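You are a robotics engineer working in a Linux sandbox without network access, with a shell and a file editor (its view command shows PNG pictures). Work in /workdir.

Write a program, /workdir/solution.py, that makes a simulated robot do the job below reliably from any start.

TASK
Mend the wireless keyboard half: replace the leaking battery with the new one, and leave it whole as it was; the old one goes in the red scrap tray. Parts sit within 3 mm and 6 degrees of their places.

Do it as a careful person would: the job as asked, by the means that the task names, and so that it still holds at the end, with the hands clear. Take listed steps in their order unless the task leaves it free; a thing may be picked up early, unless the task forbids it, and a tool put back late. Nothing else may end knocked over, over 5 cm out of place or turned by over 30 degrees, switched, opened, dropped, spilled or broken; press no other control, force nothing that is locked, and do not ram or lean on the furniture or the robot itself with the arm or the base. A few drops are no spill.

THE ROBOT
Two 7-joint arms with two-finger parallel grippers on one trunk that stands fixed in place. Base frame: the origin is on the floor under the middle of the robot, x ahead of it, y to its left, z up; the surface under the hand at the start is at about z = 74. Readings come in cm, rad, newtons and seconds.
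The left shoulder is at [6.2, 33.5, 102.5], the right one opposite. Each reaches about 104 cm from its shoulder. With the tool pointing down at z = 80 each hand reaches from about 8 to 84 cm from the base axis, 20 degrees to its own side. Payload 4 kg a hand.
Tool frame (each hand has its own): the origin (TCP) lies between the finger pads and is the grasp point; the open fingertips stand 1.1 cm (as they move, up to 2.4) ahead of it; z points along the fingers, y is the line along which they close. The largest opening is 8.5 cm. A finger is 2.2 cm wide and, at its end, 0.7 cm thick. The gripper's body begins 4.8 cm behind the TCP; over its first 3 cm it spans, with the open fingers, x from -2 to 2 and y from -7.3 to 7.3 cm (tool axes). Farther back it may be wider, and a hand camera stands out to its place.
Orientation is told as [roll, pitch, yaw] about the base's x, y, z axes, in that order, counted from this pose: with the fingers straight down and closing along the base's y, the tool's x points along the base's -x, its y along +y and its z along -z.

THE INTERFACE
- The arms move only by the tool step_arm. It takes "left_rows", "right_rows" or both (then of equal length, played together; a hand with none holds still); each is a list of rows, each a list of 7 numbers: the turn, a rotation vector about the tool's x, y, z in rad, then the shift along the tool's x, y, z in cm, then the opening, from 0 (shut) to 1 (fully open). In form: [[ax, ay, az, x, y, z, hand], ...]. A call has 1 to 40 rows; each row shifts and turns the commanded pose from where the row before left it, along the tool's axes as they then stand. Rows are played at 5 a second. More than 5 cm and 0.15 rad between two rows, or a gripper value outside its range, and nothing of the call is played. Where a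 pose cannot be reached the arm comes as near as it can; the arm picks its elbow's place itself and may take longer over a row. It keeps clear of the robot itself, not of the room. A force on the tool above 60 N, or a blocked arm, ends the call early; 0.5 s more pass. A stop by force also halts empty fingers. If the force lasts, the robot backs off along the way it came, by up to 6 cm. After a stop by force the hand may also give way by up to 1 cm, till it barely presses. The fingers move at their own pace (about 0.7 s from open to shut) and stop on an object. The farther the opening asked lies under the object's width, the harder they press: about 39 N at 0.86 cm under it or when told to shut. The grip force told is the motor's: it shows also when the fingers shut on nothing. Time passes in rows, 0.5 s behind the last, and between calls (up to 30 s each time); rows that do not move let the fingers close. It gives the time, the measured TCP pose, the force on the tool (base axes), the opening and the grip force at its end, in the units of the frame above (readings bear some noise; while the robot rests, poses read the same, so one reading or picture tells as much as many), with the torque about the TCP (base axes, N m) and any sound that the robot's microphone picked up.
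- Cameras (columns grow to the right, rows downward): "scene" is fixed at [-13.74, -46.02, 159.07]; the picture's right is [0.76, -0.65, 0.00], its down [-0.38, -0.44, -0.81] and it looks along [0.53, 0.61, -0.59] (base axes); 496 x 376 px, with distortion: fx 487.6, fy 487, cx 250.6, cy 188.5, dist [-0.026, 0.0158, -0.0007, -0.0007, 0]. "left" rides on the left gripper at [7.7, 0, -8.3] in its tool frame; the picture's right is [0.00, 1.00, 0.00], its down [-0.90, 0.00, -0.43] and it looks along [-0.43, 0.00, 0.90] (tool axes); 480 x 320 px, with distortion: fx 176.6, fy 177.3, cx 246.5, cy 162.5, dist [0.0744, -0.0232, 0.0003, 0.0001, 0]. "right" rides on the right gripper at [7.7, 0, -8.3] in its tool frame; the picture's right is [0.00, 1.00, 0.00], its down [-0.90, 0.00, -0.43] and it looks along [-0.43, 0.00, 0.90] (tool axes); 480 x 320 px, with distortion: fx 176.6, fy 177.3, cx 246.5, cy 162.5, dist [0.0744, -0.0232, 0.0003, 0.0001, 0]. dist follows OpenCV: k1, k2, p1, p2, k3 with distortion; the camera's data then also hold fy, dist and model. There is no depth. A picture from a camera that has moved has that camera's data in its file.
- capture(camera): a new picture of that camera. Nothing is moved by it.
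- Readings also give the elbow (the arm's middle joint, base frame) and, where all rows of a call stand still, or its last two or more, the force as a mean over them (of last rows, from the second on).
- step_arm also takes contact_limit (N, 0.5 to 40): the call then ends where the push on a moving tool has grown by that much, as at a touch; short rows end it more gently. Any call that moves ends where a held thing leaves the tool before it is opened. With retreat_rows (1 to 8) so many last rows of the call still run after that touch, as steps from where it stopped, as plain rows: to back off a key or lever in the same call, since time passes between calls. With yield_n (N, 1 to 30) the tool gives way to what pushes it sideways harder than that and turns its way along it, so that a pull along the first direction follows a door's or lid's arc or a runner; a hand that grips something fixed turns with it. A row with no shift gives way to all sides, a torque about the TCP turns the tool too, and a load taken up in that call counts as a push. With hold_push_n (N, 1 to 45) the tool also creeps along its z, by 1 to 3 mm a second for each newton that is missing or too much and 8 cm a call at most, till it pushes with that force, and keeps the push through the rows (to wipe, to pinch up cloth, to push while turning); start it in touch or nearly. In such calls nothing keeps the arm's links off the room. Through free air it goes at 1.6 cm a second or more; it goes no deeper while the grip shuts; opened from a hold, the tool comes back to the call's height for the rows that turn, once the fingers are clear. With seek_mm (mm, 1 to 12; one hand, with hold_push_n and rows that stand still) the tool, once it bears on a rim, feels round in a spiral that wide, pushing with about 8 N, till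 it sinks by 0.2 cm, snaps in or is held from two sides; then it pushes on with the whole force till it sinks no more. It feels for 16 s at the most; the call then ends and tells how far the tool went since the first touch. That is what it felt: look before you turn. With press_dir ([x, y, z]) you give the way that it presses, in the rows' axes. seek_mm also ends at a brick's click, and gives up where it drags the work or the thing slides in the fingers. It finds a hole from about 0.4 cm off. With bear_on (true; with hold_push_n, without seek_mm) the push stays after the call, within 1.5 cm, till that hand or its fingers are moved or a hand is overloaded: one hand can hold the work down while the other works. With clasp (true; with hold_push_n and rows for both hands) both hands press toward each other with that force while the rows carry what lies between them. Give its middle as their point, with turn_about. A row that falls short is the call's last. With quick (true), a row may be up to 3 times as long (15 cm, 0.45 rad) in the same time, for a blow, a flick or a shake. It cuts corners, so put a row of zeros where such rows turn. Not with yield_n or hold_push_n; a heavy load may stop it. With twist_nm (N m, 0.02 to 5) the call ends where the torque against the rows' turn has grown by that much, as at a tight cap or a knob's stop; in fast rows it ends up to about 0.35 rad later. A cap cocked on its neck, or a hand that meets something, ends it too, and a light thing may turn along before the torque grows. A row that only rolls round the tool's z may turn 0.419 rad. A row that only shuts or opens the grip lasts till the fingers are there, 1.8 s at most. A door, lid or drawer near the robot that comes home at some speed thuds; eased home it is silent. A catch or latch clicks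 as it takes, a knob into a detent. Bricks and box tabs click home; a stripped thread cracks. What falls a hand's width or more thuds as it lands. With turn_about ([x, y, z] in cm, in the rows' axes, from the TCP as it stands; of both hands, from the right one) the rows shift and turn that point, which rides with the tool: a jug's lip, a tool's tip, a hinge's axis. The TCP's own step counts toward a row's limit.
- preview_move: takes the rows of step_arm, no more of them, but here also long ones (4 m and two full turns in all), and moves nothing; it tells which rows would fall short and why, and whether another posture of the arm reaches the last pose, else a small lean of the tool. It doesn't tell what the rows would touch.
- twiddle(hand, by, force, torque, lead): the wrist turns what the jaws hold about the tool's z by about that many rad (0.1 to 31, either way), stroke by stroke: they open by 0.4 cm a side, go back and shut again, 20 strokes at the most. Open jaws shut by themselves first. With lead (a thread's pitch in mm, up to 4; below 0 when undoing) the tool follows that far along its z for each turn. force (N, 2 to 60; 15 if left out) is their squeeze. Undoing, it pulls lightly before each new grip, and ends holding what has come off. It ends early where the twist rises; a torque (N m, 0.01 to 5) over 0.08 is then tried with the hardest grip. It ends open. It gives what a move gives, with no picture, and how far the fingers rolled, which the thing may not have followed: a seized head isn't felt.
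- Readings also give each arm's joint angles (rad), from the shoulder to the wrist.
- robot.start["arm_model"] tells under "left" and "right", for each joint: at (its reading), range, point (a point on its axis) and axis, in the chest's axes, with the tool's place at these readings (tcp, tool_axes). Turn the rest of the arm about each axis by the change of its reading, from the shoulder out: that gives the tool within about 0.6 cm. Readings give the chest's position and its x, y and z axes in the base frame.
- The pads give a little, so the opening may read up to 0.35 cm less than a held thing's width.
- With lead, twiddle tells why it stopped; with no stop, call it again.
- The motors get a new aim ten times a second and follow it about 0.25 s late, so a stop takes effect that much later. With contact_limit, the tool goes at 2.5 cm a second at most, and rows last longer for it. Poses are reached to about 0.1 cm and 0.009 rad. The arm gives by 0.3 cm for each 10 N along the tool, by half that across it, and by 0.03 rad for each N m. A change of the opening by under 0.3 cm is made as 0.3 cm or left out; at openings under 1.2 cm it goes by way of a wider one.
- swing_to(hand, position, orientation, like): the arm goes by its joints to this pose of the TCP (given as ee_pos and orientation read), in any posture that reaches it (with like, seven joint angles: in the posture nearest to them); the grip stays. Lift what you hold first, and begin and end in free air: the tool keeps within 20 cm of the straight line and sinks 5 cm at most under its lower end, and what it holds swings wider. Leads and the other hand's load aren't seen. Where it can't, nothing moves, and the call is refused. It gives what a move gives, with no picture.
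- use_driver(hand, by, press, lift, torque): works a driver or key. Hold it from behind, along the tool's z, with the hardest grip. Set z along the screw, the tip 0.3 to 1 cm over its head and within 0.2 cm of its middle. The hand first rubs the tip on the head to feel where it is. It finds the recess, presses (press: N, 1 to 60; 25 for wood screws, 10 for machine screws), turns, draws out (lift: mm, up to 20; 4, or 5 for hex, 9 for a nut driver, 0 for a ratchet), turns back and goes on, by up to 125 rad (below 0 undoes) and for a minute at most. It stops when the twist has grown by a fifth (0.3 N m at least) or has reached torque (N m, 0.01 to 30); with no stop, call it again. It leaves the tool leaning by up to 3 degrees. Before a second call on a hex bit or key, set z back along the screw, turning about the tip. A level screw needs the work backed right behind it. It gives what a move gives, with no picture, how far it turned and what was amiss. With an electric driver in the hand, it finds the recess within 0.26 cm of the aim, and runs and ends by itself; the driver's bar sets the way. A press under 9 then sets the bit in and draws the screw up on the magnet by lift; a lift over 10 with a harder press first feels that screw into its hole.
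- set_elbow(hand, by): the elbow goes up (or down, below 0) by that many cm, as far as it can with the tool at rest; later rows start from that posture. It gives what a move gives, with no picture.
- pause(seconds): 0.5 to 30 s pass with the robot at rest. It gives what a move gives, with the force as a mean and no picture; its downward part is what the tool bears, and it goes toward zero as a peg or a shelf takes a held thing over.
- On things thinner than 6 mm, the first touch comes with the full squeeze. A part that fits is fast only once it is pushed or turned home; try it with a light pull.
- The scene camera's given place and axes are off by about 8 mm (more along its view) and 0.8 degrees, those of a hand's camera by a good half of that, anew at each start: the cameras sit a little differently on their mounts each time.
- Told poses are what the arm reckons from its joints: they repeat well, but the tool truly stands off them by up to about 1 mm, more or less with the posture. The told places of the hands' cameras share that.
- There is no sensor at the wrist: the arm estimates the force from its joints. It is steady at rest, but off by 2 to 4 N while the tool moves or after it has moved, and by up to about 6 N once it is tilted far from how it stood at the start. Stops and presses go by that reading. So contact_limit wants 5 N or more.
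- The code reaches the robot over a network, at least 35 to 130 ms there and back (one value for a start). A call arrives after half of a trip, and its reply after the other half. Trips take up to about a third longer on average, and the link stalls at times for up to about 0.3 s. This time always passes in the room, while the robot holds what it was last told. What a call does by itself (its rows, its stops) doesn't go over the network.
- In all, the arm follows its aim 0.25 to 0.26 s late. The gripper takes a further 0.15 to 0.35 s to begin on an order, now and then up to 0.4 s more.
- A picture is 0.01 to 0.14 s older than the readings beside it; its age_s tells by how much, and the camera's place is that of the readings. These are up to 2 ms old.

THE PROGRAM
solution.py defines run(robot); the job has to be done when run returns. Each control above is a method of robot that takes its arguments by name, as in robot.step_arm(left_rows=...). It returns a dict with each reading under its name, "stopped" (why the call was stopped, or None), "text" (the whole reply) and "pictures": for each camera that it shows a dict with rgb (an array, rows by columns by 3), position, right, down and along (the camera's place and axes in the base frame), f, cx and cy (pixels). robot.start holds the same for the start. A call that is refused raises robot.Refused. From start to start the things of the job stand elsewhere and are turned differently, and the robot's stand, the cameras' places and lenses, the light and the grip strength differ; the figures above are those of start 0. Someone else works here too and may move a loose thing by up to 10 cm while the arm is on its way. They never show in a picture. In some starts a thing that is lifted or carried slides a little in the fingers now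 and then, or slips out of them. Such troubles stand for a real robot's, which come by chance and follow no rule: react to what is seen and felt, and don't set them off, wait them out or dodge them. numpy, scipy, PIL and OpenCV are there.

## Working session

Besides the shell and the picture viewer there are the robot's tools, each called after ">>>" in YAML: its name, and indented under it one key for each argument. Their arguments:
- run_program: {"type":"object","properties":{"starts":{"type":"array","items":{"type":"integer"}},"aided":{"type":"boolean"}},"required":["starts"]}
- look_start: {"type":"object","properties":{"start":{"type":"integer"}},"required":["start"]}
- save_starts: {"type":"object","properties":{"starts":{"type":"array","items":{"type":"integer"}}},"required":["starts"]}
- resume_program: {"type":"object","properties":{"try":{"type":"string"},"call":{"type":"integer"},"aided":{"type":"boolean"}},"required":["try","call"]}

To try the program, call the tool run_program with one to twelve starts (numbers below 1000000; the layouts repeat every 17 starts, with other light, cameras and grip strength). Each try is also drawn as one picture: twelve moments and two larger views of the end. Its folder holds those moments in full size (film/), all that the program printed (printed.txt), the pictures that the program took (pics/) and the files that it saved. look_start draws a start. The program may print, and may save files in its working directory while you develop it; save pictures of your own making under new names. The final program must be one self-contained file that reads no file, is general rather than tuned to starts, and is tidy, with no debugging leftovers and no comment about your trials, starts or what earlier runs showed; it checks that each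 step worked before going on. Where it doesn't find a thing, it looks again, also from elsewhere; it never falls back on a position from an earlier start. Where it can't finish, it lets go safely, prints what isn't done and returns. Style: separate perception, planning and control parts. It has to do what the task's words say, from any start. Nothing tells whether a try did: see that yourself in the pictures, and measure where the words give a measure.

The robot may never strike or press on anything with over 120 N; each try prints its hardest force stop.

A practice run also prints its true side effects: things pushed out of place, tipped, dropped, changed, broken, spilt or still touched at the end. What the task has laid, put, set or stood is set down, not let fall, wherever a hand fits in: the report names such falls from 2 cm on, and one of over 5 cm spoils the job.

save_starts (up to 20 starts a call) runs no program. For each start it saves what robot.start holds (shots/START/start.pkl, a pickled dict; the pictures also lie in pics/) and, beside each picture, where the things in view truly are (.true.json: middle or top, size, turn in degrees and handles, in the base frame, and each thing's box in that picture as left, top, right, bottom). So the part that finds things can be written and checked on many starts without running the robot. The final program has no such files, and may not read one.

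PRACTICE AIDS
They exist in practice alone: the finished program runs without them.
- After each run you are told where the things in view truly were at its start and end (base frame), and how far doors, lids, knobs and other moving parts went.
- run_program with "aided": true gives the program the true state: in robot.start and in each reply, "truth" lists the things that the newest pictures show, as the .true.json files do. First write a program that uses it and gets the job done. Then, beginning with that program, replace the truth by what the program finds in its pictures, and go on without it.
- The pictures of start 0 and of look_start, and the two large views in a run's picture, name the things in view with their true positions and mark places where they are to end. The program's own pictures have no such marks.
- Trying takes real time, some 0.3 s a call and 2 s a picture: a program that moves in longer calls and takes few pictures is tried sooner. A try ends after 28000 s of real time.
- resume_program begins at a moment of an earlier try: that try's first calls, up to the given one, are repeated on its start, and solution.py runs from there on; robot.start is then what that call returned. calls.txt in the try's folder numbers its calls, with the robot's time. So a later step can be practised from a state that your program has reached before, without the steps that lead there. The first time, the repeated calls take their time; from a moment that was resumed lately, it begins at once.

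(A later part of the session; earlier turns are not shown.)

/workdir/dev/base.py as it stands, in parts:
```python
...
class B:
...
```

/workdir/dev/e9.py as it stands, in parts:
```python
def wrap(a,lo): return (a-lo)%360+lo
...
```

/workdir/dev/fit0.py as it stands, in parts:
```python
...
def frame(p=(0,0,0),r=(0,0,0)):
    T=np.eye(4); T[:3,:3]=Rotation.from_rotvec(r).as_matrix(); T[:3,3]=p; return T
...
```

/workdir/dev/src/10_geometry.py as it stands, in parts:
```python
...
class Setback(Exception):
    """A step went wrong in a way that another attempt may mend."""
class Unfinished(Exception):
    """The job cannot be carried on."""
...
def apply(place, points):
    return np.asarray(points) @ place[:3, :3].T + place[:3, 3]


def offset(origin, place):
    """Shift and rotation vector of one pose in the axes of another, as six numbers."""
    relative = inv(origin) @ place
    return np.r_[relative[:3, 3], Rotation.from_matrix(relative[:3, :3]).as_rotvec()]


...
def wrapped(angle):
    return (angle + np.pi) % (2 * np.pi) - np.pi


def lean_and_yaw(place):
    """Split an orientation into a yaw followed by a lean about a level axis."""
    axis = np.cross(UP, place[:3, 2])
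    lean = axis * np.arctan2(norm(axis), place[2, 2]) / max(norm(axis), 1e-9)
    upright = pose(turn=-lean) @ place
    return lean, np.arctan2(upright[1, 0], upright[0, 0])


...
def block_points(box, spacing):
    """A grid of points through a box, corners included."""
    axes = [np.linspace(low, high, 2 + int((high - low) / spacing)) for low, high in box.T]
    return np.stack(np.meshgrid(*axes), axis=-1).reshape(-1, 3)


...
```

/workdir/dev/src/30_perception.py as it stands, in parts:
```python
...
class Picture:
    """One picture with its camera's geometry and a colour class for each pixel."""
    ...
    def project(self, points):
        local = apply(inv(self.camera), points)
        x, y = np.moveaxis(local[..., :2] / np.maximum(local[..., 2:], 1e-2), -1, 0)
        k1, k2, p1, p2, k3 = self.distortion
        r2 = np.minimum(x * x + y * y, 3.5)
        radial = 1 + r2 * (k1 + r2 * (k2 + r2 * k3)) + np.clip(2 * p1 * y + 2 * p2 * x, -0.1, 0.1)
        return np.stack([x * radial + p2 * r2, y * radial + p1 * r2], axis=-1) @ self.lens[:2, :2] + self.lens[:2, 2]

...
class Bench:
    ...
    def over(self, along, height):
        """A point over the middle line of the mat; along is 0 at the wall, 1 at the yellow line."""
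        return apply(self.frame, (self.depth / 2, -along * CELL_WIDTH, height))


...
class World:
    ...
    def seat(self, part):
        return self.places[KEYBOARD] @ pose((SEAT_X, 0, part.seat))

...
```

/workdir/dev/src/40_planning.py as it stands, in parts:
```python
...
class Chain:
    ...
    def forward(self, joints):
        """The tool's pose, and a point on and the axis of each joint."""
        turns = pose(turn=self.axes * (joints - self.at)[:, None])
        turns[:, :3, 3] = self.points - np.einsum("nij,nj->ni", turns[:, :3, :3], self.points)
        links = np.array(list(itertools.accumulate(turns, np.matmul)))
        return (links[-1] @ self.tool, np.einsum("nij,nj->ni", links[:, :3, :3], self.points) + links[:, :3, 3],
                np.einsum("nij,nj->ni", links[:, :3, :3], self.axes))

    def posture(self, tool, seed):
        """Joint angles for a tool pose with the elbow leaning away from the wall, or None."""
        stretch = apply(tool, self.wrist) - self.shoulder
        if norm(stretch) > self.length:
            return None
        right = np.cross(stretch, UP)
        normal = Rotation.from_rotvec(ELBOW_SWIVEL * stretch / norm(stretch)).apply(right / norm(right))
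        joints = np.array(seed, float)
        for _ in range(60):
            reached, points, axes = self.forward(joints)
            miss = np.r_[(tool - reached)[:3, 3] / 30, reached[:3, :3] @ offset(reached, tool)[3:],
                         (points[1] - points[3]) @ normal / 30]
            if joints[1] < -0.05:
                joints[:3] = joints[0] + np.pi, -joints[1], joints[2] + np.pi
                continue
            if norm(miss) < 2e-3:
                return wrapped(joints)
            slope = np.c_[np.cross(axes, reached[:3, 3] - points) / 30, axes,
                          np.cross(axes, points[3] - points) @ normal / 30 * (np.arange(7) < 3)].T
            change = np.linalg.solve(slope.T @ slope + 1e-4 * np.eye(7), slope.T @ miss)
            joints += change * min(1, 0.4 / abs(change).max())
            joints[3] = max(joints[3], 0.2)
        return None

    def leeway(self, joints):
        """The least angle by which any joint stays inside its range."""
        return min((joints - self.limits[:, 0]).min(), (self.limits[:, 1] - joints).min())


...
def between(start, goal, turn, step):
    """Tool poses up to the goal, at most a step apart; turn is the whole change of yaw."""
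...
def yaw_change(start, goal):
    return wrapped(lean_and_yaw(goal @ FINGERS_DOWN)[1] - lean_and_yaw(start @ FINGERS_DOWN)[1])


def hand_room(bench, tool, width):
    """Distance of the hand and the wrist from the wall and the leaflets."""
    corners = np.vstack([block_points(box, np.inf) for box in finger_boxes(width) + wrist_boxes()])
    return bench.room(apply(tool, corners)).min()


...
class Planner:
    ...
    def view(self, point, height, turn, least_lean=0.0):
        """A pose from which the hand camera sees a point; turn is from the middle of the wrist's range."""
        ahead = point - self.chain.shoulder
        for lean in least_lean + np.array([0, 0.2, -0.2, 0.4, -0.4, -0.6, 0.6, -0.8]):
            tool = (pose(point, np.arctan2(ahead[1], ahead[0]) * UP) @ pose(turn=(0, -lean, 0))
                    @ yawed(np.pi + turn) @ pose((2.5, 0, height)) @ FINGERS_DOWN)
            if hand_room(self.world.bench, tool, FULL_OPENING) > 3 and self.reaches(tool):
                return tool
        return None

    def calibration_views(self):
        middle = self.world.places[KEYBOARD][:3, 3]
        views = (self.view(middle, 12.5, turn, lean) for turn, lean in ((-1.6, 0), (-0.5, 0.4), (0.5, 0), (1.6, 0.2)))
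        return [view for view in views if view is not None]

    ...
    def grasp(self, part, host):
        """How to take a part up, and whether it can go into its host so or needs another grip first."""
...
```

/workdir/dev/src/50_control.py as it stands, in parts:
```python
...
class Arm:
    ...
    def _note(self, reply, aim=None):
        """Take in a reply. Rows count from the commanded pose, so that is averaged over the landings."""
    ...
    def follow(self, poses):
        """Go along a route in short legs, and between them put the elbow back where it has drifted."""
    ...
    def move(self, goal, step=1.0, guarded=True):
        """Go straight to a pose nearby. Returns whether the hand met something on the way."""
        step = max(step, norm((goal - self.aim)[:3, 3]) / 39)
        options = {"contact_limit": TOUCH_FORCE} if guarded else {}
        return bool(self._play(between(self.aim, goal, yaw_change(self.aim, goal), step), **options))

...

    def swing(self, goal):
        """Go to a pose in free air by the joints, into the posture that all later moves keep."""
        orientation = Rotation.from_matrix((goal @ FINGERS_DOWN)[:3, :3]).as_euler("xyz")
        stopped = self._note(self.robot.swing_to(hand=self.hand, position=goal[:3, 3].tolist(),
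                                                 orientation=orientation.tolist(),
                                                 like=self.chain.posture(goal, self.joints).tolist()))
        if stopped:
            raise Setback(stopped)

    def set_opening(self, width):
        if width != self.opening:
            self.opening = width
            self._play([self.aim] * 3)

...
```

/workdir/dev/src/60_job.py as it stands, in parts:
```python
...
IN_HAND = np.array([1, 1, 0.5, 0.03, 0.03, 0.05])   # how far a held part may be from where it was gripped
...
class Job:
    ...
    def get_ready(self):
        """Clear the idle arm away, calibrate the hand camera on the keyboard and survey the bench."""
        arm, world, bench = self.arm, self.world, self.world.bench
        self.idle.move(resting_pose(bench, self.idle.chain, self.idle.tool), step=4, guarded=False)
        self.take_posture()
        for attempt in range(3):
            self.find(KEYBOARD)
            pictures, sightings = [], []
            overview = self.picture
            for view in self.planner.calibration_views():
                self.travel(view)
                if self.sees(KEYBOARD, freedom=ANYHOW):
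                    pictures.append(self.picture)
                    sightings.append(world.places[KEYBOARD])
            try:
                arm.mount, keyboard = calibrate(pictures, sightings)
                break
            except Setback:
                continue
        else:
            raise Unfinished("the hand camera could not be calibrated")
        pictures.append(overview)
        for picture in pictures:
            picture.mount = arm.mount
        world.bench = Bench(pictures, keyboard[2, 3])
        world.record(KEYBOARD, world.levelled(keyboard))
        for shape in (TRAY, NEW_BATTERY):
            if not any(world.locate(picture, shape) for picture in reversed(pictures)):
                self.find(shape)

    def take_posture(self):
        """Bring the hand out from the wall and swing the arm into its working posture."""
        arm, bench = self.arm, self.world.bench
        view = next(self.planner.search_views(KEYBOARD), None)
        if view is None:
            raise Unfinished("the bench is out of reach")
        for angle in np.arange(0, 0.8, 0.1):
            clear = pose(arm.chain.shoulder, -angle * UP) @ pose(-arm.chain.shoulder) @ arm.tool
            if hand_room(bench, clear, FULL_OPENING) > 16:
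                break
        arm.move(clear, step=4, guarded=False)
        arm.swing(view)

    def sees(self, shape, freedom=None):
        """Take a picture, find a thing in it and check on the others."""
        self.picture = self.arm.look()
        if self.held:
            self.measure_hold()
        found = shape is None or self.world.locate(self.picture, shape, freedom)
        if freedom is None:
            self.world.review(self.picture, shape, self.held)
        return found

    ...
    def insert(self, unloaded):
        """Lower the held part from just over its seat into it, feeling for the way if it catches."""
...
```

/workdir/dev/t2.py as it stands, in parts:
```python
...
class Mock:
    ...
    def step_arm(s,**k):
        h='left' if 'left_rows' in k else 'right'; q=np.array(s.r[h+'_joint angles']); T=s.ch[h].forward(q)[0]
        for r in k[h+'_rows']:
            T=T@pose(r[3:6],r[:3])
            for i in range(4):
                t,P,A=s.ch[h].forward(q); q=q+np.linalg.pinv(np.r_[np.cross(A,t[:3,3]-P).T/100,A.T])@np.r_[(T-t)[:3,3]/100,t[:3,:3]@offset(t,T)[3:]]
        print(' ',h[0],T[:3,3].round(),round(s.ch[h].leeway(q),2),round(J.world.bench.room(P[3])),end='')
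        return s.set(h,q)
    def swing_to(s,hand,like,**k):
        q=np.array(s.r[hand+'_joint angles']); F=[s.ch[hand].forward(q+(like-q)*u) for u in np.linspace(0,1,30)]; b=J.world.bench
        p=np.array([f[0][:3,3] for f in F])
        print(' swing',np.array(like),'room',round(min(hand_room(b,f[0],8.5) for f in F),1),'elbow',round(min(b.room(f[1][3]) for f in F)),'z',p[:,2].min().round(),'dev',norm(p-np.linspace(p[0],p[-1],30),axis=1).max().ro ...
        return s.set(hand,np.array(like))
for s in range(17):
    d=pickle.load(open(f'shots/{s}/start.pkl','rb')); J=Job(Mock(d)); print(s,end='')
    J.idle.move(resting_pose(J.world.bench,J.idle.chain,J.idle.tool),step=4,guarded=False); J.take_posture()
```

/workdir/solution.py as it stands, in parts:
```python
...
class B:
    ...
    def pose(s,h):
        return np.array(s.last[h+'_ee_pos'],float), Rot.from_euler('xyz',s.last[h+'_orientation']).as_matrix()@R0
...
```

```bash
cd /workdir; python3 - <<'E'
f='dev/src/60_job.py'; s=open(f).read()
a=s.index('    def take_posture'); b=s.index('    def sees(')
s=s[:a]+s[b:]
s=s.replace("        self.take_posture()\n","""        clear, view = self.planner.first_swing()
        arm.move(clear, step=4, guarded=False)
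        arm.swing(view)
""")
open(f,'w').write(s)
f='dev/src/40_planning.py'; s=open(f).read()
s=s.replace('''    def calibration_views(self):''','''    def first_swing(self):
        """A pose out in the open, and a view over the bench to which the arm can swing from there."""
        bench, chain, start = self.world.bench, self.chain, self.arm.tool
        for along in (0.75, 0.9, 0.6, 1.05):
            view = self.view(bench.over(along, 0), 22, -1.5)
            if view is None:
                continue
            clear = start
            if hand_room(bench, start, FULL_OPENING) < hand_room(bench, view, FULL_OPENING):
                old, new = (np.arctan2(*(tool[:3, 3] - chain.shoulder)[1::-1]) for tool in (start, view))
                clear = pose(view[:3, 3], (new - old) * UP) @ pose(-start[:3, 3]) @ start
            joints = chain.carried(self.arm.joints, between(start, clear, yaw_change(start, clear), 1.0))
            sweep = np.linspace(joints, chain.posture(view, joints), 20)
            if min(hand_room(bench, chain.forward(each)[0], FULL_OPENING) for each in sweep) > 6:
                return clear, view
        raise Unfinished("the arm has no room over the bench")

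    def calibration_views(self):''')
s=s.replace('''    def posture(self, tool, seed):''','''    def carried(self, joints, poses):
        """The joint angles after the tool has gone through these poses with the least joint motion."""
        for tool in poses:
            reached, points, axes = self.forward(joints)
            miss = np.r_[(tool - reached)[:3, 3] / 100, reached[:3, :3] @ offset(reached, tool)[3:]]
            joints = joints + np.linalg.pinv(np.c_[np.cross(axes, reached[:3, 3] - points) / 100, axes].T) @ miss
        return joints

    def posture(self, tool, seed):''')
open(f,'w').write(s)
f='dev/t2.py'; s=open(f).read()
s=s.replace("J.take_posture()","c,v=J.planner.first_swing(); J.arm.move(c,step=4,guarded=False); J.arm.swing(v)"); open(f,'w').write(s)
E
python3 dev/t2.py
cat > dev/wrap.py <<'E'


# ---------------------------------------------------------------- dev wrapper
import pickle as _pk, sys as _sys, traceback as _tb, time as _time
np.set_printoptions(precision=2, suppress=True, linewidth=200)
_NAMES={'wireless keyboard half':KEYBOARD,'new battery':NEW_BATTERY,'red scrap tray':TRAY,'controller guard':GUARD,'controller board':BOARD,'leaking battery':OLD_BATTERY}
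_SHORT={KEYBOARD:'kb',NEW_BATTERY:'new',TRAY:'tray',GUARD:'guard',BOARD:'board',OLD_BATTERY:'old',None:'-'}
class _S: pass
def _log(*a):
    _S.f.write(f'{_S.n:3d} {_S.t:5.0f} '+' '.join(str(x) for x in a)+'\n'); _S.f.flush()
def _tp(t): return pose([*t['centre'][:2],t['foot_top_z'][0]],np.radians(t['yaw'])*UP)
def _err(sh,place):
    if sh not in _S.truth: return np.r_[place[:3,3],np.degrees(lean_and_yaw(place)[0][:2]),np.degrees(lean_and_yaw(place)[1])]
    o=offset(_tp(_S.truth[sh]),place); o[5]=wrapped(o[5]*sh.symmetry)/sh.symmetry; o[3:]=np.degrees(o[3:]); return f"err {o} tilt {_S.truth[sh]['tilt']}"
class _Proxy:
    def __init__(s,r): s.r=r; s.start=r.start; s.Refused=r.Refused; s.note(r.start)
    def note(s,rep):
        for t in rep.get('truth') or []:
            if isinstance(t,dict) and 'centre' in t and t['name'] in _NAMES:
                sh=_NAMES[t['name']]; o=_S.truth.get(sh)
                if o and _S.job and sh is not _S.job.held and norm(np.subtract(t['centre'],o['centre']))>0.45: _log('!! MOVED',_SHORT[sh],o['centre'],o['yaw'],'->',t['centre'],t['yaw'],t['tilt'])
                _S.truth[sh]=t
    def __getattr__(s,name):
        def call(**k):
            _S.n+=1; rep=getattr(s.r,name)(**k); s.note(rep); _S.t=rep.get('t',_S.t)
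            if name=='capture': _S.data=rep['pictures'][k['camera']]; return rep
            h=k.get('hand') or ('left' if 'left_rows' in k else 'right')
            fr=[f.name for f in _tb.extract_stack()[:-1] if not f.name.startswith('_')][-3:]
            ex=[x[:120] for x in rep['text'].split('\n') if not x.startswith(('left_','right_','chest','t:','stopped','left joints allow','right joints allow'))]
            q=np.array(rep[h+'_joint angles'])
            _log('    ',name[:9],'/'.join(fr),rep[h+'_ee_pos'],round(np.degrees(rep[h+'_orientation'][2])),'F',rep[h+'_ft_force'],'w',rep[h+'_width'],'q5,7',q[[4,6]],(rep['stopped'] or '')[:70],ex or '')
            return rep
        return call
def _hook(cls,name):
    def deco(f):
        old=getattr(cls,name)
        def _w(*a,**k): return f(old,*a,**k)
        setattr(cls,name,_w)
    return deco
@_hook(Arm,'look')
def _a(old,s):
    p=old(s); j=_S.job
    _pk.dump(dict(_S.data,gains=s.gains,mount=s.mount,hand=p.hand[0],width=s.width,truth={_SHORT[k]:v for k,v in _S.truth.items()},places={_SHORT[k]:v for k,v in j.world.places.items()},held=_SHORT[j.held],seated=[_SHORT[k] for k in j.world.seated],level=j.world.bench.level,frame=j.world.bench.frame,depth=j.world.bench.depth),open(f'p{_S.n:03d}.pkl','wb')); return p
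@_hook(World,'locate')
def _b(old,s,p,sh,*a,**k):
    t=_time.process_time(); r=old(s,p,sh,*a,**k); _log('  see',_SHORT[sh],_err(sh,s.places[sh]) if r else 'NOT FOUND','loose'*(sh in s.tumbled),f'{_time.process_time()-t:.1f}s'); return r
@_hook(World,'lies_in')
def _c(old,s,part,host):
    r=old(s,part,host); _log('CHECK',_SHORT[part],_SHORT[host],r,offset(s.seat(part),s.places[part]) if host is KEYBOARD else '',offset(_tp(_S.truth[KEYBOARD])@pose((5.6,0,part.seat)),_tp(_S.truth[part])) if host is KEYBOARD and part in _S.truth else '',_S.job.arm.clicked); return r
@_hook(Job,'measure_hold')
def _d(old,s):
    h=s.grasp.hold; old(s); o=offset(inv(h),inv(s.grasp.hold)); o[3:]=np.degrees(o[3:]); w=s.world
    m=offset(w.seat(s.held),w.places[s.held]); m[3:]=np.degrees(m[3:])
    _log('  hold' if abs(o).max()>1e-6 else '!! hold unmeasured',_SHORT[s.held],o,_err(s.held,w.places[s.held]) if _S.truth else '',f'seat {m}' if norm(m[:2])<1 else '','SLID'*int(norm(o[:3])>0.25))
@_hook(Job,'get_ready')
def _e(old,s):
    _S.job=s; old(s); b=s.world.bench; _log('READY',s.arm.hand,'mount',offset(np.eye(4),s.arm.mount)*[1,1,1,57,57,57],'level',round(b.level,2),b.frame[:2,3],round(np.degrees(lean_and_yaw(b.frame)[1]),1),round(b.depth,1),_err(KEYBOARD,s.world.places[KEYBOARD]))
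@_hook(Job,'bring')
def _f(old,s,part,host):
    _log('STEP',_SHORT[part],_SHORT[host]); return old(s,part,host)
@_hook(Planner,'grasp')
def _g(old,s,part,host):
    g,f=old(s,part,host); _log('  grasp',_SHORT[part],'lean',round(np.degrees(g.lean)),'across',g.across,'final',f); return g,f
def _init(s,*a): Exception.__init__(s,*a); _log('!!',type(s).__name__,*a)
Setback.__init__=_init; Unfinished.__init__=_init
_run=run
def run(robot):
    _S.f=open('log.txt','w'); _S.n=0; _S.t=0; _S.truth={}; _S.job=None
    try: _run(_Proxy(robot))
    except Exception: _log('!! CRASH',_tb.format_exc()[-1500:]); print('CRASH')
    _log('END cpu',round(_time.process_time()))
E
cat > dev/build.sh <<'E'
#!/bin/bash
cd /workdir; cat dev/src/*.py > solution.py; [ "$1" = final ] || cat dev/wrap.py $2 >> solution.py; python3 -c "import ast;ast.parse(open('solution.py').read())"; wc -l solution.py
E
chmod +x dev/build.sh; dev/build.sh
```

```text
0  r [ 52. -47.  99.] 0.52 72  l [51. 11. 96.] 0.33 30 swing [ 0.98  0.64  0.92  1.47 -0.52  1.29  2.  ] room 19.0 elbow 30 z 96.0 dev 0.0
1  r [ 52. -37. 106.] 0.57 74  l [50. 13. 96.] 0.22 28 swing [ 1.    0.61  0.96  1.53 -0.51  1.27  2.02] room 18.8 elbow 28 z 95.0 dev 1.0
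2  r [ 49. -39. 105.] 0.58 811465 solution.pyTraceback (most recent call last):
  File "/workdir/dev/t2.py", line 23, in <module>
    J.idle.move(resting_pose(J.world.bench,J.idle.chain,J.idle.tool),step=4,guarded=False); c,v=J.planner.first_swing(); J.arm.move(c,step=4,guarded=False); J.arm.swing(v)
                                                                                                ~~~~~~~~~~~~~~~~~~~~~^^
  File "<string>", line 879, in first_swing
Unfinished: the arm has no room over the bench
```

>>> run_program:
  starts: [7]
  aided: true

```text
start 7: the program ran to its end; ended at 287 s after 200 calls; force stops 0; side effects: none; picture: runs/012_start7/film.png
truly, at the start (base frame, cm): wireless keyboard half middle [37.6, 24.4, 75.5], turned -91.0 degrees; new battery middle [48.5, 31.8, 74.5], turned 107.0 degrees; controller guard middle [37.6, 18.8, 77.1], turned -91.0 degrees; red scrap tray top [45.0, 5.0, 74.4], turned -90.0 degrees; red scrap tray middle [45.0, 5.0, 75.2], turned -90.0 degrees; battery leaflet middle [63.7, 22.5, 87.3], turned -90.0 degrees; macro pad board middle [36.8, -17.0, 76.4], turned -89.0 degrees; four-key switch plate middle [46.2, -17.0, 75.7], turned -91.0 degrees; board rest middle [41.5, -17.0, 74.7], turned -90.0 degrees
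truly, at the end (base frame, cm): wireless keyboard half middle [37.6, 24.4, 75.5], turned -90.0 degrees; controller guard middle [37.6, 18.8, 77.1], turned -91.0 degrees; leaking battery middle [44.7, 4.8, 74.9], turned -90.0 degrees; red scrap tray top [45.0, 5.0, 74.4], turned -90.0 degrees; red scrap tray middle [45.0, 5.0, 75.2], turned -90.0 degrees; battery leaflet middle [63.7, 22.5, 87.3], turned -90.0 degrees; macro pad leaflet middle [63.7, -35.5, 87.3], turned -90.0 degrees; macro pad base middle [45.0, -37.5, 75.7], turned -90.0 degrees; four-key switch plate middle [46.2, -17.0, 75.7], turned -91.0 degrees; macro pad board middle [36.8, -17.0, 76.4], turned -89.0 degrees; board rest middle [41.5, -17.0, 74.7], turned -90.0 degrees
The battery is replaced and the keyboard is whole.
```

```bash
cd /workdir; cut -c1-175 $(ls -d runs/* | tail -1)/log.txt | head -75
```

```text
  1     3      step_arm run/get_ready/move [51.81, -37.3, 107.87] -52 F [-1.9, -1.0, 0.0] w 8.53 q5,7 [-0.13  2.45]  
  2     6      step_arm run/get_ready/move [40.74, 15.87, 95.96] -38 F [0.2, 0.2, -0.1] w 8.53 q5,7 [-0.75 -2.09]  
  3    19      swing_to run/get_ready/swing [40.76, 15.86, 95.99] 65 F [0.3, 0.3, 0.0] w 8.53 q5,7 [-0.43  2.04]  
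  4    19   see kb err [ 0.86 -0.56  0.05  0.09 -0.56  0.59] tilt 0  1.2s
  5    22      step_arm get_ready/travel/follow [37.72, 25.89, 86.54] 72 F [0.4, 0.1, -0.6] w 8.53 q5,7 [-0.6   2.33]  
  6    22   see kb err [ 1.01 -0.4   0.48  0.02  0.32  0.5 ] tilt 0  0.1s
  7    24      step_arm get_ready/travel/follow [37.7, 25.23, 86.67] 104 F [-0.5, -0.2, -0.4] w 8.53 q5,7 [-0.65  1.84]  
  8    26      step_arm get_ready/travel/follow [37.69, 24.63, 86.76] 135 F [0.7, 1.0, 0.7] w 8.53 q5,7 [-0.7   1.35]  
  9    27      set_elbow get_ready/travel/follow [37.64, 24.61, 86.71] 135 F [0.7, 0.2, 0.3] w 8.53 q5,7 [-0.55  1.16]  
 10    27   see kb err [0.96 0.81 0.32 0.03 0.2  0.44] tilt 0  2.2s
 11    31      step_arm get_ready/travel/follow [37.3, 23.48, 86.77] 164 F [0.6, -0.2, -0.4] w 8.53 q5,7 [-0.63  0.71]  
 12    32      set_elbow get_ready/travel/follow [37.33, 23.48, 86.75] 164 F [1.0, -0.6, -0.2] w 8.53 q5,7 [-0.54  0.61]  
 13    33      step_arm get_ready/travel/follow [36.96, 22.33, 86.68] -167 F [0.9, 1.0, 0.2] w 8.53 q5,7 [-0.62  0.17]  
 14    34      set_elbow get_ready/travel/follow [37.0, 22.22, 86.72] -167 F [0.7, 0.2, -0.4] w 8.53 q5,7 [-0.56  0.1 ]  
 15    34   see kb err [-0.01  1.27  0.79 -1.14 -4.83  1.05] tilt 0  2.2s
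 16    38      step_arm get_ready/travel/follow [36.67, 21.74, 86.66] -136 F [-0.4, 0.2, -1.0] w 8.53 q5,7 [-0.68 -0.33]  
 17    39      set_elbow get_ready/travel/follow [36.67, 21.73, 86.64] -136 F [0.1, -0.6, -0.9] w 8.53 q5,7 [-0.62 -0.4 ]  
 18    41      step_arm get_ready/travel/follow [36.39, 21.16, 86.51] -105 F [0.5, -0.3, 0.5] w 8.53 q5,7 [-0.76 -0.82]  
 19    42      set_elbow get_ready/travel/follow [36.39, 21.15, 86.55] -105 F [0.2, -0.3, 0.2] w 8.53 q5,7 [-0.7  -0.89]  
 20    42   see kb err [-0.97  0.56  0.47 -0.2  -0.08  0.51] tilt 0  2.6s
 20    42 !! Setback the views of the keyboard do not agree
 21    42   see kb err [-0.96  0.56  0.47 -0.05  0.02  0.5 ] tilt 0  0.1s
 22    47      step_arm get_ready/travel/follow [37.09, 22.9, 86.68] -151 F [-0.7, -0.2, 0.6] w 8.53 q5,7 [-0.53 -0.22]  
 23    48      set_elbow get_ready/travel/follow [37.06, 22.87, 86.67] -151 F [0.5, -0.4, -0.5] w 8.53 q5,7 [-0.64 -0.1 ]  
 24    50      step_arm get_ready/travel/follow [37.61, 24.57, 86.78] 162 F [0.2, -1.0, -0.3] w 8.53 q5,7 [-0.48  0.59]  
 25    51      set_elbow get_ready/travel/follow [37.61, 24.54, 86.78] 162 F [0.5, -0.5, -0.8] w 8.53 q5,7 [-0.66  0.8 ]  
 26    53      step_arm get_ready/travel/follow [38.3, 26.33, 86.95] 114 F [-0.2, 0.4, -0.8] w 8.53 q5,7 [-0.49  1.49]  
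 27    54      set_elbow get_ready/travel/follow [38.32, 26.33, 86.9] 115 F [0.1, 0.8, -0.6] w 8.53 q5,7 [-0.65  1.67]  
 28    56      step_arm get_ready/travel/follow [38.83, 27.79, 87.03] 75 F [0.1, -0.2, -0.2] w 8.53 q5,7 [-0.51  2.24]  
 29    57      set_elbow get_ready/travel/follow [38.8, 27.76, 86.93] 76 F [0.3, -0.2, -0.4] w 8.53 q5,7 [-0.66  2.41]  
 30    57   see kb err [ 1.01 -0.37  0.46 -0.01  0.17  0.53] tilt 0  2.2s
 31    61      step_arm get_ready/travel/follow [38.77, 27.06, 87.11] 107 F [-0.2, 0.1, 0.1] w 8.53 q5,7 [-0.72  1.9 ]  
 32    62      set_elbow get_ready/travel/follow [38.75, 27.11, 87.09] 107 F [-0.2, 0.0, 0.3] w 8.53 q5,7 [-0.59  1.76]  
 33    64      step_arm get_ready/travel/follow [38.74, 26.45, 87.13] 138 F [0.5, 0.6, -0.3] w 8.53 q5,7 [-0.64  1.25]  
 34    65      set_elbow get_ready/travel/follow [38.78, 26.49, 87.13] 138 F [0.3, 0.1, 0.2] w 8.53 q5,7 [-0.55  1.15]  
 35    65   see kb err [ 0.95  0.86  0.42  0.05 -0.55  0.55] tilt 0  2.1s
 36    68      step_arm get_ready/travel/follow [38.48, 25.28, 87.16] 167 F [0.6, 0.2, -1.1] w 8.53 q5,7 [-0.63  0.72]  
 37    69      set_elbow get_ready/travel/follow [38.51, 25.29, 87.13] 167 F [1.7, -0.7, -0.9] w 8.53 q5,7 [-0.53  0.6 ]  
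 38    71      step_arm get_ready/travel/follow [38.2, 24.14, 87.12] -163 F [1.1, -1.0, -0.1] w 8.53 q5,7 [-0.62  0.17]  
 39    72      set_elbow get_ready/travel/follow [38.19, 24.14, 87.14] -164 F [1.1, -0.7, -1.0] w 8.53 q5,7 [-0.52  0.05]  
 40    72   see kb err [-0.04  1.24  0.29 -0.09  0.12  0.52] tilt 0  2.2s
 41    76      step_arm get_ready/travel/follow [37.98, 23.56, 87.04] -132 F [0.2, 0.6, -0.3] w 8.53 q5,7 [-0.65 -0.38]  
 42    78      step_arm get_ready/travel/follow [37.71, 22.88, 86.98] -101 F [0.6, 1.2, 0.3] w 8.53 q5,7 [-0.79 -0.79]  
 43    79      set_elbow get_ready/travel/follow [37.67, 22.91, 86.95] -101 F [0.2, 0.4, -0.7] w 8.53 q5,7 [-0.66 -0.94]  
 44    79   see kb err [-0.96  0.49  0.51 -0.11 -0.06  0.48] tilt 0  2.7s
 44    79   see tray NOT FOUND  0.6s
 44    79   see tray err [-0.32  0.05  0.01 -1.16  0.38  3.15] tilt 0  0.5s
 44    79   see new NOT FOUND  0.5s
 44    79   see new err [ 0.05  0.02 -0.02  0.22 -1.54  0.37] tilt 0  0.6s
 44    79 READY left mount [-0.23  0.71  0.93 -0.05  0.1  -0.29] level 73.99 [25.08 48.54] 0.5 28.9 err [ 0.05  0.1  -0.01  0.    0.    0.83] tilt 0
 44    79 STEP guard -
 44    79   grasp guard lean 0 across True final False
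 45    86      step_arm pick/travel/follow [37.75, 20.85, 84.69] -141 F [-0.4, 0.1, -1.2] w 8.53 q5,7 [-0.6  -0.41]  
 46    87      set_elbow pick/travel/follow [37.71, 20.84, 84.65] -140 F [0.9, -0.4, -1.0] w 8.53 q5,7 [-0.71 -0.28]  
 47    88      step_arm pick/travel/follow [37.7, 18.68, 82.39] 180 F [-1.2, 0.6, 0.5] w 8.53 q5,7 [-0.65  0.26]  
 48    90      set_elbow pick/travel/follow [37.68, 18.71, 82.37] 180 F [0.3, 0.4, -0.6] w 8.53 q5,7 [-0.77  0.38]  
 49    92      step_arm bring/pick/set_opening [37.67, 18.71, 82.36] 180 F [0.3, 0.4, -0.7] w 5.92 q5,7 [-0.76  0.38]  
 50    92   see kb err [ 0.07  0.05 -0.01 -0.07  0.19  0.82] tilt 0  0.1s
 50    92   grasp guard lean 0 across True final False
 51    93      step_arm bring/pick/move [37.65, 18.74, 81.1] 180 F [0.7, -0.5, 0.4] w 5.92 q5,7 [-0.81  0.41]  
 52    93   see kb err [-0.01  0.03  0.04 -0.16  0.04  0.79] tilt 0  0.1s
 53    95      step_arm bring/pick/move [37.66, 18.75, 78.86] 180 F [0.4, 0.7, -0.4] w 5.92 q5,7 [-0.89  0.48]  
 54    97      step_arm bring/pick/set_opening [37.64, 18.8, 78.86] 180 F [0.3, 0.4, -0.6] w 4.64 q5,7 [-0.89  0.48]  ['heard: pop']
 55    99      step_arm pick/rise/move [37.64, 18.82, 82.05] 180 F [0.9, 0.7, -1.0] w 4.64 q5,7 [-0.77  0.39]  
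 56    99   hold guard [ 0.15  0.09  0.06  0.31  0.07 -0.04] err [0.12 0.11 0.09 0.15 0.05 0.75] tilt 0 seat [ 0.13  0.08  3.25  0.31  0.01 -0.04] 
 57   101      step_arm carry/travel/follow [34.43, 8.71, 81.96] 180 F [0.0, 0.5, -1.1] w 4.64 q5,7 [-0.79  0.1 ]  
 58   101   hold guard [ 0.   -0.04 -0.01  0.02 -0.14  0.06] err [ 0.14  0.16  0.08  0.17 -0.09  0.87] tilt 0  
 59   104      step_arm bring/put/move [34.43, 8.76, 77.9] 180 F [-0.2, -0.2, 0.7] w 4.64 q5,7 [-0.92  0.2 ]  
 60   106      step_arm bring/put/move [34.39, 8.77, 77.16] 180 F [-0.2, -0.7, 1.0] w 4.64 q5,7 [-0.94  0.21] stopped in row 10 (left hand): the force on the tool changed by a
 61   108      step_arm put/let_go/set_opening [34.39, 8.77, 77.16] 180 F [0.1, -0.9, 0.6] w 5.92 q5,7 [-0.94  0.21]  
 62   109      step_arm let_go/rise/move [34.42, 8.71, 79.86] 180 F [0.0, -1.5, -1.3] w 5.92 q5,7 [-0.85  0.14]  
 63   109   see guard err [ 0.05  0.13  0.04 -0.27  0.02  0.1 ] tilt 0  0.1s
 63   109 CHECK guard - True   False
 63   109 STEP board -
 63   109   grasp board lean 0 across True final False
```

```bash
cd /workdir; wc -l dev/src/*; cat $(ls -d runs/* | tail -1)/log.txt | tail -n +76 | grep -v "follow\|see kb\|grasp \|pick/\|let_go" | sed 's/     step_arm//; s/q5,7 \[[^]]*\]//' | cut -c1-170
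```

```text
  112 dev/src/10_geometry.py
  165 dev/src/20_shapes.py
  393 dev/src/30_perception.py
  306 dev/src/40_planning.py
  109 dev/src/50_control.py
  309 dev/src/60_job.py
 1394 total
 64   111  travel/rise/move [34.45, 8.73, 82.36] 180 F [1.0, 0.1, -1.3] w 5.92   
 73   120 !! hold unmeasured board [-0. -0.  0. -0.  0.  0.] err [ 0.08  0.09 -0.05 -0.16  0.06 -0.15] tilt 0 seat [ 0.11  0.04  1.39  0.11 -0.17  0.  ] 
 75   122 !! hold unmeasured board [-0. -0.  0. -0.  0.  0.] err [ 0.03  0.09 -0.07 -0.34  0.12 -0.15] tilt 0  
 76   124  bring/put/move [48.35, 18.77, 77.42] 180 F [-0.8, 0.2, -0.7] w 2.99   
 77   127  bring/put/move [48.36, 18.79, 76.6] 180 F [-0.4, 1.0, 0.9] w 2.99  stopped in row 11 (left hand): the force on the tool changed by as muc 
 80   130   see board err [ 0.12 -0.14  0.02 -0.08 -0.02  0.01] tilt 0  0.1s
 80   130 CHECK board - True   False
 80   130 STEP old tray
 81   131  travel/rise/move [48.3, 18.78, 82.41] 180 F [-0.2, -0.1, -1.3] w 4.29   
 89   140 !! hold unmeasured old [ 0.  0.  0. -0. -0. -0.] err [ 0.04  0.1  -0.1  -0.29  0.24  0.77] tilt 0 seat [ 0.06  0.02  2.22 -0.11  0.   -0.12] 
 92   143 !! hold unmeasured old [ 0.  0.  0. -0. -0. -0.] err [ 0.06  0.04  0.01  0.23  0.65 -0.12] tilt 1  
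 92   143   see tray err [ 0.08 -0.17 -0.02 -1.3   0.18  0.4 ] tilt 0  0.1s
 93   145  bring/put/move [44.81, 4.88, 77.92] -180 F [0.5, 0.7, -0.6] w 2.99   
 94   147  bring/put/move [44.86, 4.83, 77.35] -179 F [0.7, 0.0, 0.8] w 2.99  stopped in row 9 (left hand): the force on the tool changed by as much 
 97   150   see old err [ 0.07  0.09 -0.03  0.1   0.83  0.45] tilt 0  0.1s
 97   150   see tray err [ 0.09  0.01 -0.04 -1.22  0.06  0.22] tilt 0  0.1s
 97   150 CHECK old tray True   False
 97   150 STEP new kb
 98   152  travel/rise/move [44.79, 4.85, 82.43] -180 F [0.6, -0.5, -0.4] w 4.29   
101   155   see new err [-0.02 -0.03 -0.03  0.18 -1.53  0.09] tilt 0  0.1s
103   158   see new err [-0.1  -0.03 -0.05  0.35 -1.5   0.2 ] tilt 0  0.1s
107   164   hold new [-0.15  0.29 -0.28 -2.23  1.17  0.09] err [-0.09  0.27 -0.33 -1.94 -0.33  0.26] tilt 0  SLID
116   175   hold new [ 0.19  0.17  0.06 -0.47  0.21  0.5 ] err [-0.05  0.3  -0.17 -0.63  0.5   0.61] tilt 2 seat [ 0.17  0.22  2.35 -0.46  0.25  0.73] SLID
116   175   see board err [-0.05  0.41  0.03  0.32 -0.02 -0.17] tilt 0  0.1s
117   177  bring/put/move [36.97, 18.89, 79.46] -1 F [0.7, 1.0, -0.6] w 2.99   
118   177   hold new [ 0.02 -0.29  0.17  3.59 -0.53 -0.61] err [-0.    0.01  0.07  3.36 -0.29  0.46] tilt 2 seat [ 0.02 -0.31  0.98  3.45 -0.33 -0.52] SLID
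119   178  put/insert/move [37.38, 18.91, 79.1] 0 F [-0.2, 0.6, 0.1] w 2.99   
120   181  put/insert/move [37.4, 18.91, 78.45] 0 F [0.2, -0.1, 1.0] w 2.99  stopped in row 10 (left hand): the force on the tool changed by as muc 
121   181   hold new [ 0.03 -0.03  0.05  0.38 -0.02  0.19] err [ 0.1  -0.04  0.    0.76 -0.14  0.12] tilt 1 seat [ 0.04 -0.05 -0.    0.67 -0.08  0.14] 
124   184   see new err [-0.01  0.04 -0.16  1.62  0.3   0.71] tilt 0 loose 0.0s
124   184 CHECK new kb True [-0.01  0.02 -0.12  0.03  0.    0.01] [-0.  -0.1  0.   0.   0.   0. ] False
124   184 STEP board kb
125   185  travel/rise/move [37.4, 18.93, 82.46] 0 F [0.2, 0.9, -0.7] w 4.29   
133   196   see board err [ 0.11 -0.11  0.04  0.34 -0.01 -0.01] tilt 0  0.1s
135   198   see board NOT FOUND  0.6s
135   198 !! Setback the controller board has moved
136   201  travel/rise/move [48.13, 18.71, 82.45] -180 F [0.5, 0.6, -0.2] w 4.29   
139   202   see board err [ 0.09 -0.07  0.04  0.42  0.    0.02] tilt 0  0.1s
141   205   see board err [ 0.12 -0.11  0.01 -0.55  0.12 -0.01] tilt 0  0.8s
145   212 !! hold unmeasured board [ 0.  0. -0. -0.  0.  0.] err [-0.01 -0.18 -0.01 -0.55  0.12  0.99] tilt 0  
148   214 !! hold unmeasured board [ 0.  0. -0. -0.  0.  0.] err [-0.05 -0.11  0.03 -0.03  0.12  1.05] tilt 1 seat [ 0.04 -0.03  1.37 -0.17  0.03  0.1 ] 
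148   214   see old err [ 0.19 -0.14 -0.4  -0.92  0.33 89.59] tilt 0  0.5s
149   216  bring/put/move [37.7, 18.75, 80.09] 180 F [-0.9, 1.1, 0.2] w 2.99   
150   216 !! hold unmeasured board [ 0.  0. -0. -0.  0.  0.] err [-0.05 -0.15  0.04 -0.03  0.12  1.05] tilt 1 seat [-0.04  0.    0.73  0.24 -0.04  0.19] 
151   217  put/insert/move [37.69, 18.73, 79.92] 180 F [0.6, 0.2, -0.7] w 2.99   
152   218  put/insert/move [37.64, 18.7, 79.81] 180 F [0.1, -0.2, 0.2] w 2.99  stopped in row 4 (left hand): the force on the tool changed by as much 
153   218 !! hold unmeasured board [ 0.  0. -0. -0.  0.  0.] err [-0.01 -0.12  0.06 -0.26  0.3   0.59] tilt 1 seat [ 0.04 -0.05  0.49 -0.02 -0.05 -0.25] 
154   236  put/insert/feel_in [37.47, 18.82, 79.49] -179 F [1.6, 8.5, 6.7] w 2.99   ['the left tool went since the first touch: [-0.13, 0.1, -0.32]']
155   236 !! hold unmeasured board [ 0.  0. -0. -0.  0.  0.] err [-0.06 -0.18  0.04 -0.15  0.81  0.63] tilt 1 seat [-0.11 -0.25  0.08  0.12  0.88  0.73] 
156   237  insert/push_home/move [37.45, 18.8, 79.46] 180 F [2.9, 7.0, 7.4] w 2.99   
157   238  insert/push_home/move [37.45, 18.8, 79.46] 180 F [1.7, 7.5, 13.6] w 2.99   
158   238  insert/push_home/move [37.48, 18.81, 79.34] -180 F [2.2, 8.0, 13.8] w 2.99   ['heard: snap']
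159   239  ease_off/rise/move [37.48, 18.81, 79.34] -180 F [3.2, 6.4, 5.8] w 2.99   
162   242   see board NOT FOUND loose 0.7s
163   244  travel/rise/move [37.31, 18.44, 82.43] -180 F [-0.5, 0.0, -0.3] w 4.29   
170   252   see board err [ 0.03  0.06  0.1   1.55  0.56 -0.06] tilt 0 loose 0.1s
170   252 CHECK board kb True [-0.01 -0.02  0.17  0.03  0.01  0.  ] [-0.    0.1   0.    0.    0.    0.02] True
170   252 STEP guard kb
178   262   see guard err [ 0.05  0.11  0.06 -0.16  0.04 -0.02] tilt 0  0.1s
180   264   see guard err [ 0.04  0.15  0.09 -0.09  0.05  0.1 ] tilt 0  0.1s
184   271   hold guard [ 0.14  0.02 -0.    0.13 -0.02  0.5 ] err [0.13 0.19 0.11 0.16 0.03 0.61] tilt 0  
186   272   hold guard [-0.07  0.03 -0.02  0.01  0.27 -0.09] err [0.09 0.13 0.12 0.17 0.18 0.82] tilt 0 seat [-0.05  0.05  3.18  0.15  0.08 -0.05] 
187   275  bring/put/move [37.7, 18.97, 79.63] 179 F [1.0, 0.7, -0.7] w 4.61   
188   275   hold guard [ 0.09 -0.03  0.04 -0.01 -0.13 -0.04] err [ 0.12  0.16  0.11 -0.24 -0.07  0.78] tilt 0 seat [ 0.01 -0.01  0.81 -0.01 -0.22 -0.07] 
189   276  put/insert/move [37.77, 18.88, 79.41] 179 F [0.1, 0.8, -0.6] w 4.61   
190   278  put/insert/move [37.76, 18.82, 79.07] 179 F [0.3, -0.1, 1.0] w 4.61  stopped in row 7 (left hand): the force on the tool changed by as much 
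191   278   hold guard [-0.04 -0.02 -0.03 -0.02  0.11  0.02] err [ 0.13  0.11  0.12 -0.27 -0.07  0.8 ] tilt 0 seat [ 0.01  0.07  0.22  0.01 -0.17 -0.07] 
192   279  insert/push_home/move [37.78, 18.82, 79.06] 179 F [0.2, 0.1, 2.8] w 4.61   
193   280  insert/push_home/move [37.79, 18.82, 79.05] 179 F [-0.4, -0.9, 7.3] w 4.61   
194   280  insert/push_home/move [37.8, 18.83, 79.05] 179 F [-0.8, -0.3, 10.4] w 4.61   
195   281  insert/push_home/move [37.75, 18.83, 78.94] 179 F [-3.0, 0.5, 14.9] w 4.61   ['heard: snap']
196   282  ease_off/rise/move [37.75, 18.83, 78.94] 179 F [-0.6, 0.7, 2.4] w 4.61   
199   285   see guard err [ 0.04  0.06  0.07 -0.26  0.02  0.96] tilt 0 loose 0.1s
199   285 CHECK guard kb True [ 0.03  0.04  0.07 -0.   -0.    0.  ] [-0.    0.    0.    0.    0.   -0.02] True
200   287  withdraw/rise/move [37.71, 18.83, 90.0] 180 F [0.0, 0.0, -0.2] w 5.92   
200   287 END cpu 34
```

```bash
cd /workdir; python3 - <<'E'
f='dev/src/40_planning.py'; s=open(f).read()
a=s.index('    def carried('); b=s.index('    def posture(')
s=s[:a]+s[b:]
a=s.index('    def first_swing('); b=s.index('    def calibration_views(')
s=s[:a]+'''    def first_swings(self):
        """Postures by which the arm comes out from the wall and to a first view over the bench."""
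        bench, chain = self.world.bench, self.chain
        view = self.view(bench.over(0.75, 0), 22, -1.5)
        if view is None:
            raise Unfinished("the bench is out of reach")
        postures = [chain.facing(self.arm.joints, view), chain.posture(view, self.arm.joints)]
        if postures[0][1] < 0:
            # The shoulder is bent the other way; it changes over with the upper arm upright.
            upright = np.mean(postures, axis=0)
            upright[[1, 4, 5]] = 0, 0, np.pi - upright[3]
            postures.insert(1, chain.facing(upright, view))
        sweep = np.linspace(postures[:-1], postures[1:], 15).reshape(-1, 7)
        if min(hand_room(bench, chain.forward(joints)[0], FULL_OPENING) for joints in sweep) < 2:
            raise Unfinished("the arm has no room over the bench")
        return postures

'''+s[b:]
s=s.replace('''    def leeway(self''','''    def bearing(self, point):
        return np.arctan2(point[1] - self.shoulder[1], point[0] - self.shoulder[0])

    def facing(self, joints, goal):
        """This posture, turned about the first joint till the hand lies in the direction of a pose."""
        turn = self.bearing(goal[:3, 3]) - self.bearing(self.forward(joints)[0][:3, 3])
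        return np.r_[joints[0] + turn * self.axes[0, 2], joints[1:]]

    def leeway(self''')
s=s.replace("        ahead = point - self.chain.shoulder\n","").replace("np.arctan2(ahead[1], ahead[0])","self.chain.bearing(point)")
open(f,'w').write(s)
f='dev/src/50_control.py'; s=open(f).read()
a=s.index('    def swing('); b=s.index('    def set_opening(')
s=s[:a]+'''    def swing(self, joints):
        """Go to a posture through free air."""
        goal = self.chain.forward(joints)[0]
        orientation = Rotation.from_matrix((goal @ FINGERS_DOWN)[:3, :3]).as_euler("xyz")
        stopped = self._note(self.robot.swing_to(hand=self.hand, position=goal[:3, 3].tolist(),
                                                 orientation=orientation.tolist(), like=joints.tolist()))
        if stopped:
            raise Setback(stopped)

'''+s[b:]
open(f,'w').write(s)
f='dev/src/60_job.py'; s=open(f).read()
s=s.replace("""        clear, view = self.planner.first_swing()
        arm.move(clear, step=4, guarded=False)
        arm.swing(view)
""","""        for posture in self.planner.first_swings():
            arm.swing(posture)
""")
open(f,'w').write(s)
f='dev/t2.py'; s=open(f).read()
s=s.replace("c,v=J.planner.first_swing(); J.arm.move(c,step=4,guarded=False); J.arm.swing(v)","[J.arm.swing(q) for q in J.planner.first_swings()]; print()").replace("' swing',np.array(like),","' |',").replace(".max().round())\n",".max().round(),end='')\n").replace("        print(' ',h[0]","        0 and print(' ',h[0]"); open(f,'w').write(s)
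E
python3 dev/t2.py
cat > dev/lib.py <<'E'
import pickle,json,time,glob,sys,os
exec(''.join(open(f).read() for f in sorted(glob.glob('/workdir/dev/src/*.py'))))
np.set_printoptions(precision=2,suppress=True,linewidth=200)
SH=dict(kb=KEYBOARD,new=NEW_BATTERY,tray=TRAY,guard=GUARD,board=BOARD,old=OLD_BATTERY)
PAL={MAT:(120,120,0),ORANGE:(0,140,255),RED:(0,0,220),BLUE:(255,60,0),PURPLE:(200,0,170),GREEN:(0,255,0),YELLOW:(0,255,255),LIGHT:(200,200,200),DARK:(20,20,20)}
def tp(t): return pose([*t['centre'][:2],t['foot_top_z'][0]],np.radians(t['yaw'])*UP)
def path(a):
    if ':' not in a: return a
    r,n=a.split(':'); return sorted(glob.glob(f'/workdir/runs/{r}/p{int(n):03d}.pkl' if '_' in r else f'/workdir/runs/*_start{r}/p{int(n):03d}.pkl'))[-1]
def load(a):
    d=pickle.load(open(path(a),'rb')); return d,Picture(d,d['gains'],d['mount'],d['hand'])
def tile(p,c,r,size=380,labels=False,marks=()):
    if labels:
        im=np.zeros(p.colours.shape+(3,),np.uint8)
        for k,v in PAL.items(): im[p.colours==k]=v
    else: im=np.uint8(np.clip(p.rgb[:,:,::-1]/1.5,0,1)**.75*255)
    s=size/2/r; M=np.array([[s,0,size/2-s*c[0]],[0,s,size/2-s*c[1]]]); im=cv2.warpAffine(im,M,(size,size),flags=cv2.INTER_NEAREST if labels else cv2.INTER_CUBIC)
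    for u in marks: cv2.circle(im,tuple(np.rint((M@[*u,1])*16).astype(int)),20,(0,255,0),-1,cv2.LINE_AA,4)
    return im
def save(ims,k=5):
    k=min(k,len(ims))
    while len(ims)%k: ims.append(ims[0]*0)
    cv2.imwrite('/workdir/dev/m.png',np.vstack([np.hstack(ims[i:i+k]) for i in range(0,len(ims),k)]))
E
cat > dev/v.py <<'E'
exec(open('/workdir/dev/lib.py').read())
A=[];B=[]
for a in sys.argv[1:]:
    f,n=a.rsplit(':',1); d,p=load(f); sh=SH[n]
    P=d['places'][n] if n not in d['truth'] else tp(d['truth'][n])
    sol=[(v,SH[k].boxes) for k,v in d['places'].items() if k!=n and d['held']!=n]
    F,v=follow(p,sh,P,IN_HAND,sol); print(a,v,offset(P,F)*[1,1,1,57,57,57])
    u=p.project(apply(F,np.vstack([block_points(b,99) for b in sh.boxes]))); c=(u.max(0)+u.min(0))/2; r=np.ptp(u,axis=0).max()*.62
    A.append(tile(p,c,r,marks=p.project(apply(F,sh.edges[:,:3])))); B.append(tile(p,c,r,labels=True))
save(A+B,len(A))
E
python3 dev/v.py 7:73:board 7:150:board 7:89:old 7:107:new 7:116:new
```

```text
0 | room 0.2 elbow 20 z 101.0 dev 2.0 | room 19.2 elbow 28 z 96.0 dev 0.0
1 | room 1.6 elbow 19 z 104.0 dev 2.0 | room 19.2 elbow 24 z 96.0 dev 1.0
2 | room 1.4 elbow 35 z 108.0 dev 1.0 | room 15.7 elbow 15 z 108.0 dev 7.0 | room 19.0 elbow 15 z 96.0 dev 1.0
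3 | room 0.1 elbow 21 z 109.0 dev 2.0 | room 18.5 elbow 26 z 96.0 dev 1.0
4 | room 11.9 elbow 38 z 100.0 dev 0.0 | room 13.3 elbow 14 z 100.0 dev 5.0 | room 18.7 elbow 16 z 96.0 dev 2.0
5 | room 24.9 elbow 74 z 101.0 dev 1.0 | room 22.8 elbow 52 z 94.0 dev 5.0
6 | room -1.9 elbow 22 z 101.0 dev 2.0 | room 19.2 elbow 32 z 96.0 dev 0.0
7 | room 5.2 elbow 39 z 101.0 dev 2.0 | room 20.4 elbow 18 z 101.0 dev 7.0 | room 19.4 elbow 19 z 96.0 dev 3.0
8 | room 1.6 elbow 34 z 105.0 dev 1.0 | room 16.7 elbow 15 z 105.0 dev 6.0 | room 19.0 elbow 15 z 96.0 dev 1.0
9 | room 1.9 elbow 19 z 103.0 dev 2.0 | room 21.5 elbow 19 z 103.0 dev 0.0 | room 18.3 elbow 20 z 96.0 dev 1.0
10 | room 2.2 elbow 26 z 109.0 dev 2.0 | room 18.9 elbow 31 z 96.0 dev 1.0
11 | room 4.1 elbow 38 z 99.0 dev 1.0 | room 18.0 elbow 16 z 99.0 dev 9.0 | room 18.2 elbow 16 z 96.0 dev 1.0
12 | room 8.1 elbow 33 z 106.0 dev 1.0 | room 19.6 elbow 38 z 96.0 dev 2.0
13 | room 5.5 elbow 26 z 109.0 dev 2.0 | room 19.1 elbow 29 z 96.0 dev 1.0
14 | room 7.4 elbow 33 z 108.0 dev 1.0 | room 15.4 elbow 15 z 108.0 dev 5.0 | room 19.0 elbow 15 z 96.0 dev 1.0
15 | room -0.9 elbow 26 z 105.0 dev 2.0 | room 19.3 elbow 33 z 96.0 dev 1.0
16 | room -0.1 elbow 22 z 102.0 dev 2.0 | room 18.7 elbow 29 z 96.0 dev 0.0
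7:73:board 0.0 [ 0.14 -0.17  0.06  0.66  0.14 -0.02]
7:150:board 0.0 [ 0.04 -0.19  0.12  1.37  0.96  0.62]
7:89:old 0.0 [ 0.11 -0.09 -0.39 -0.13  0.25  1.08]
7:107:new 1.0 [-0.09  0.26 -0.33 -2.01  0.02  0.28]
7:116:new 0.9423791821561338 [-0.02  0.05 -0.02  3.24  0.3  -0.08]
```

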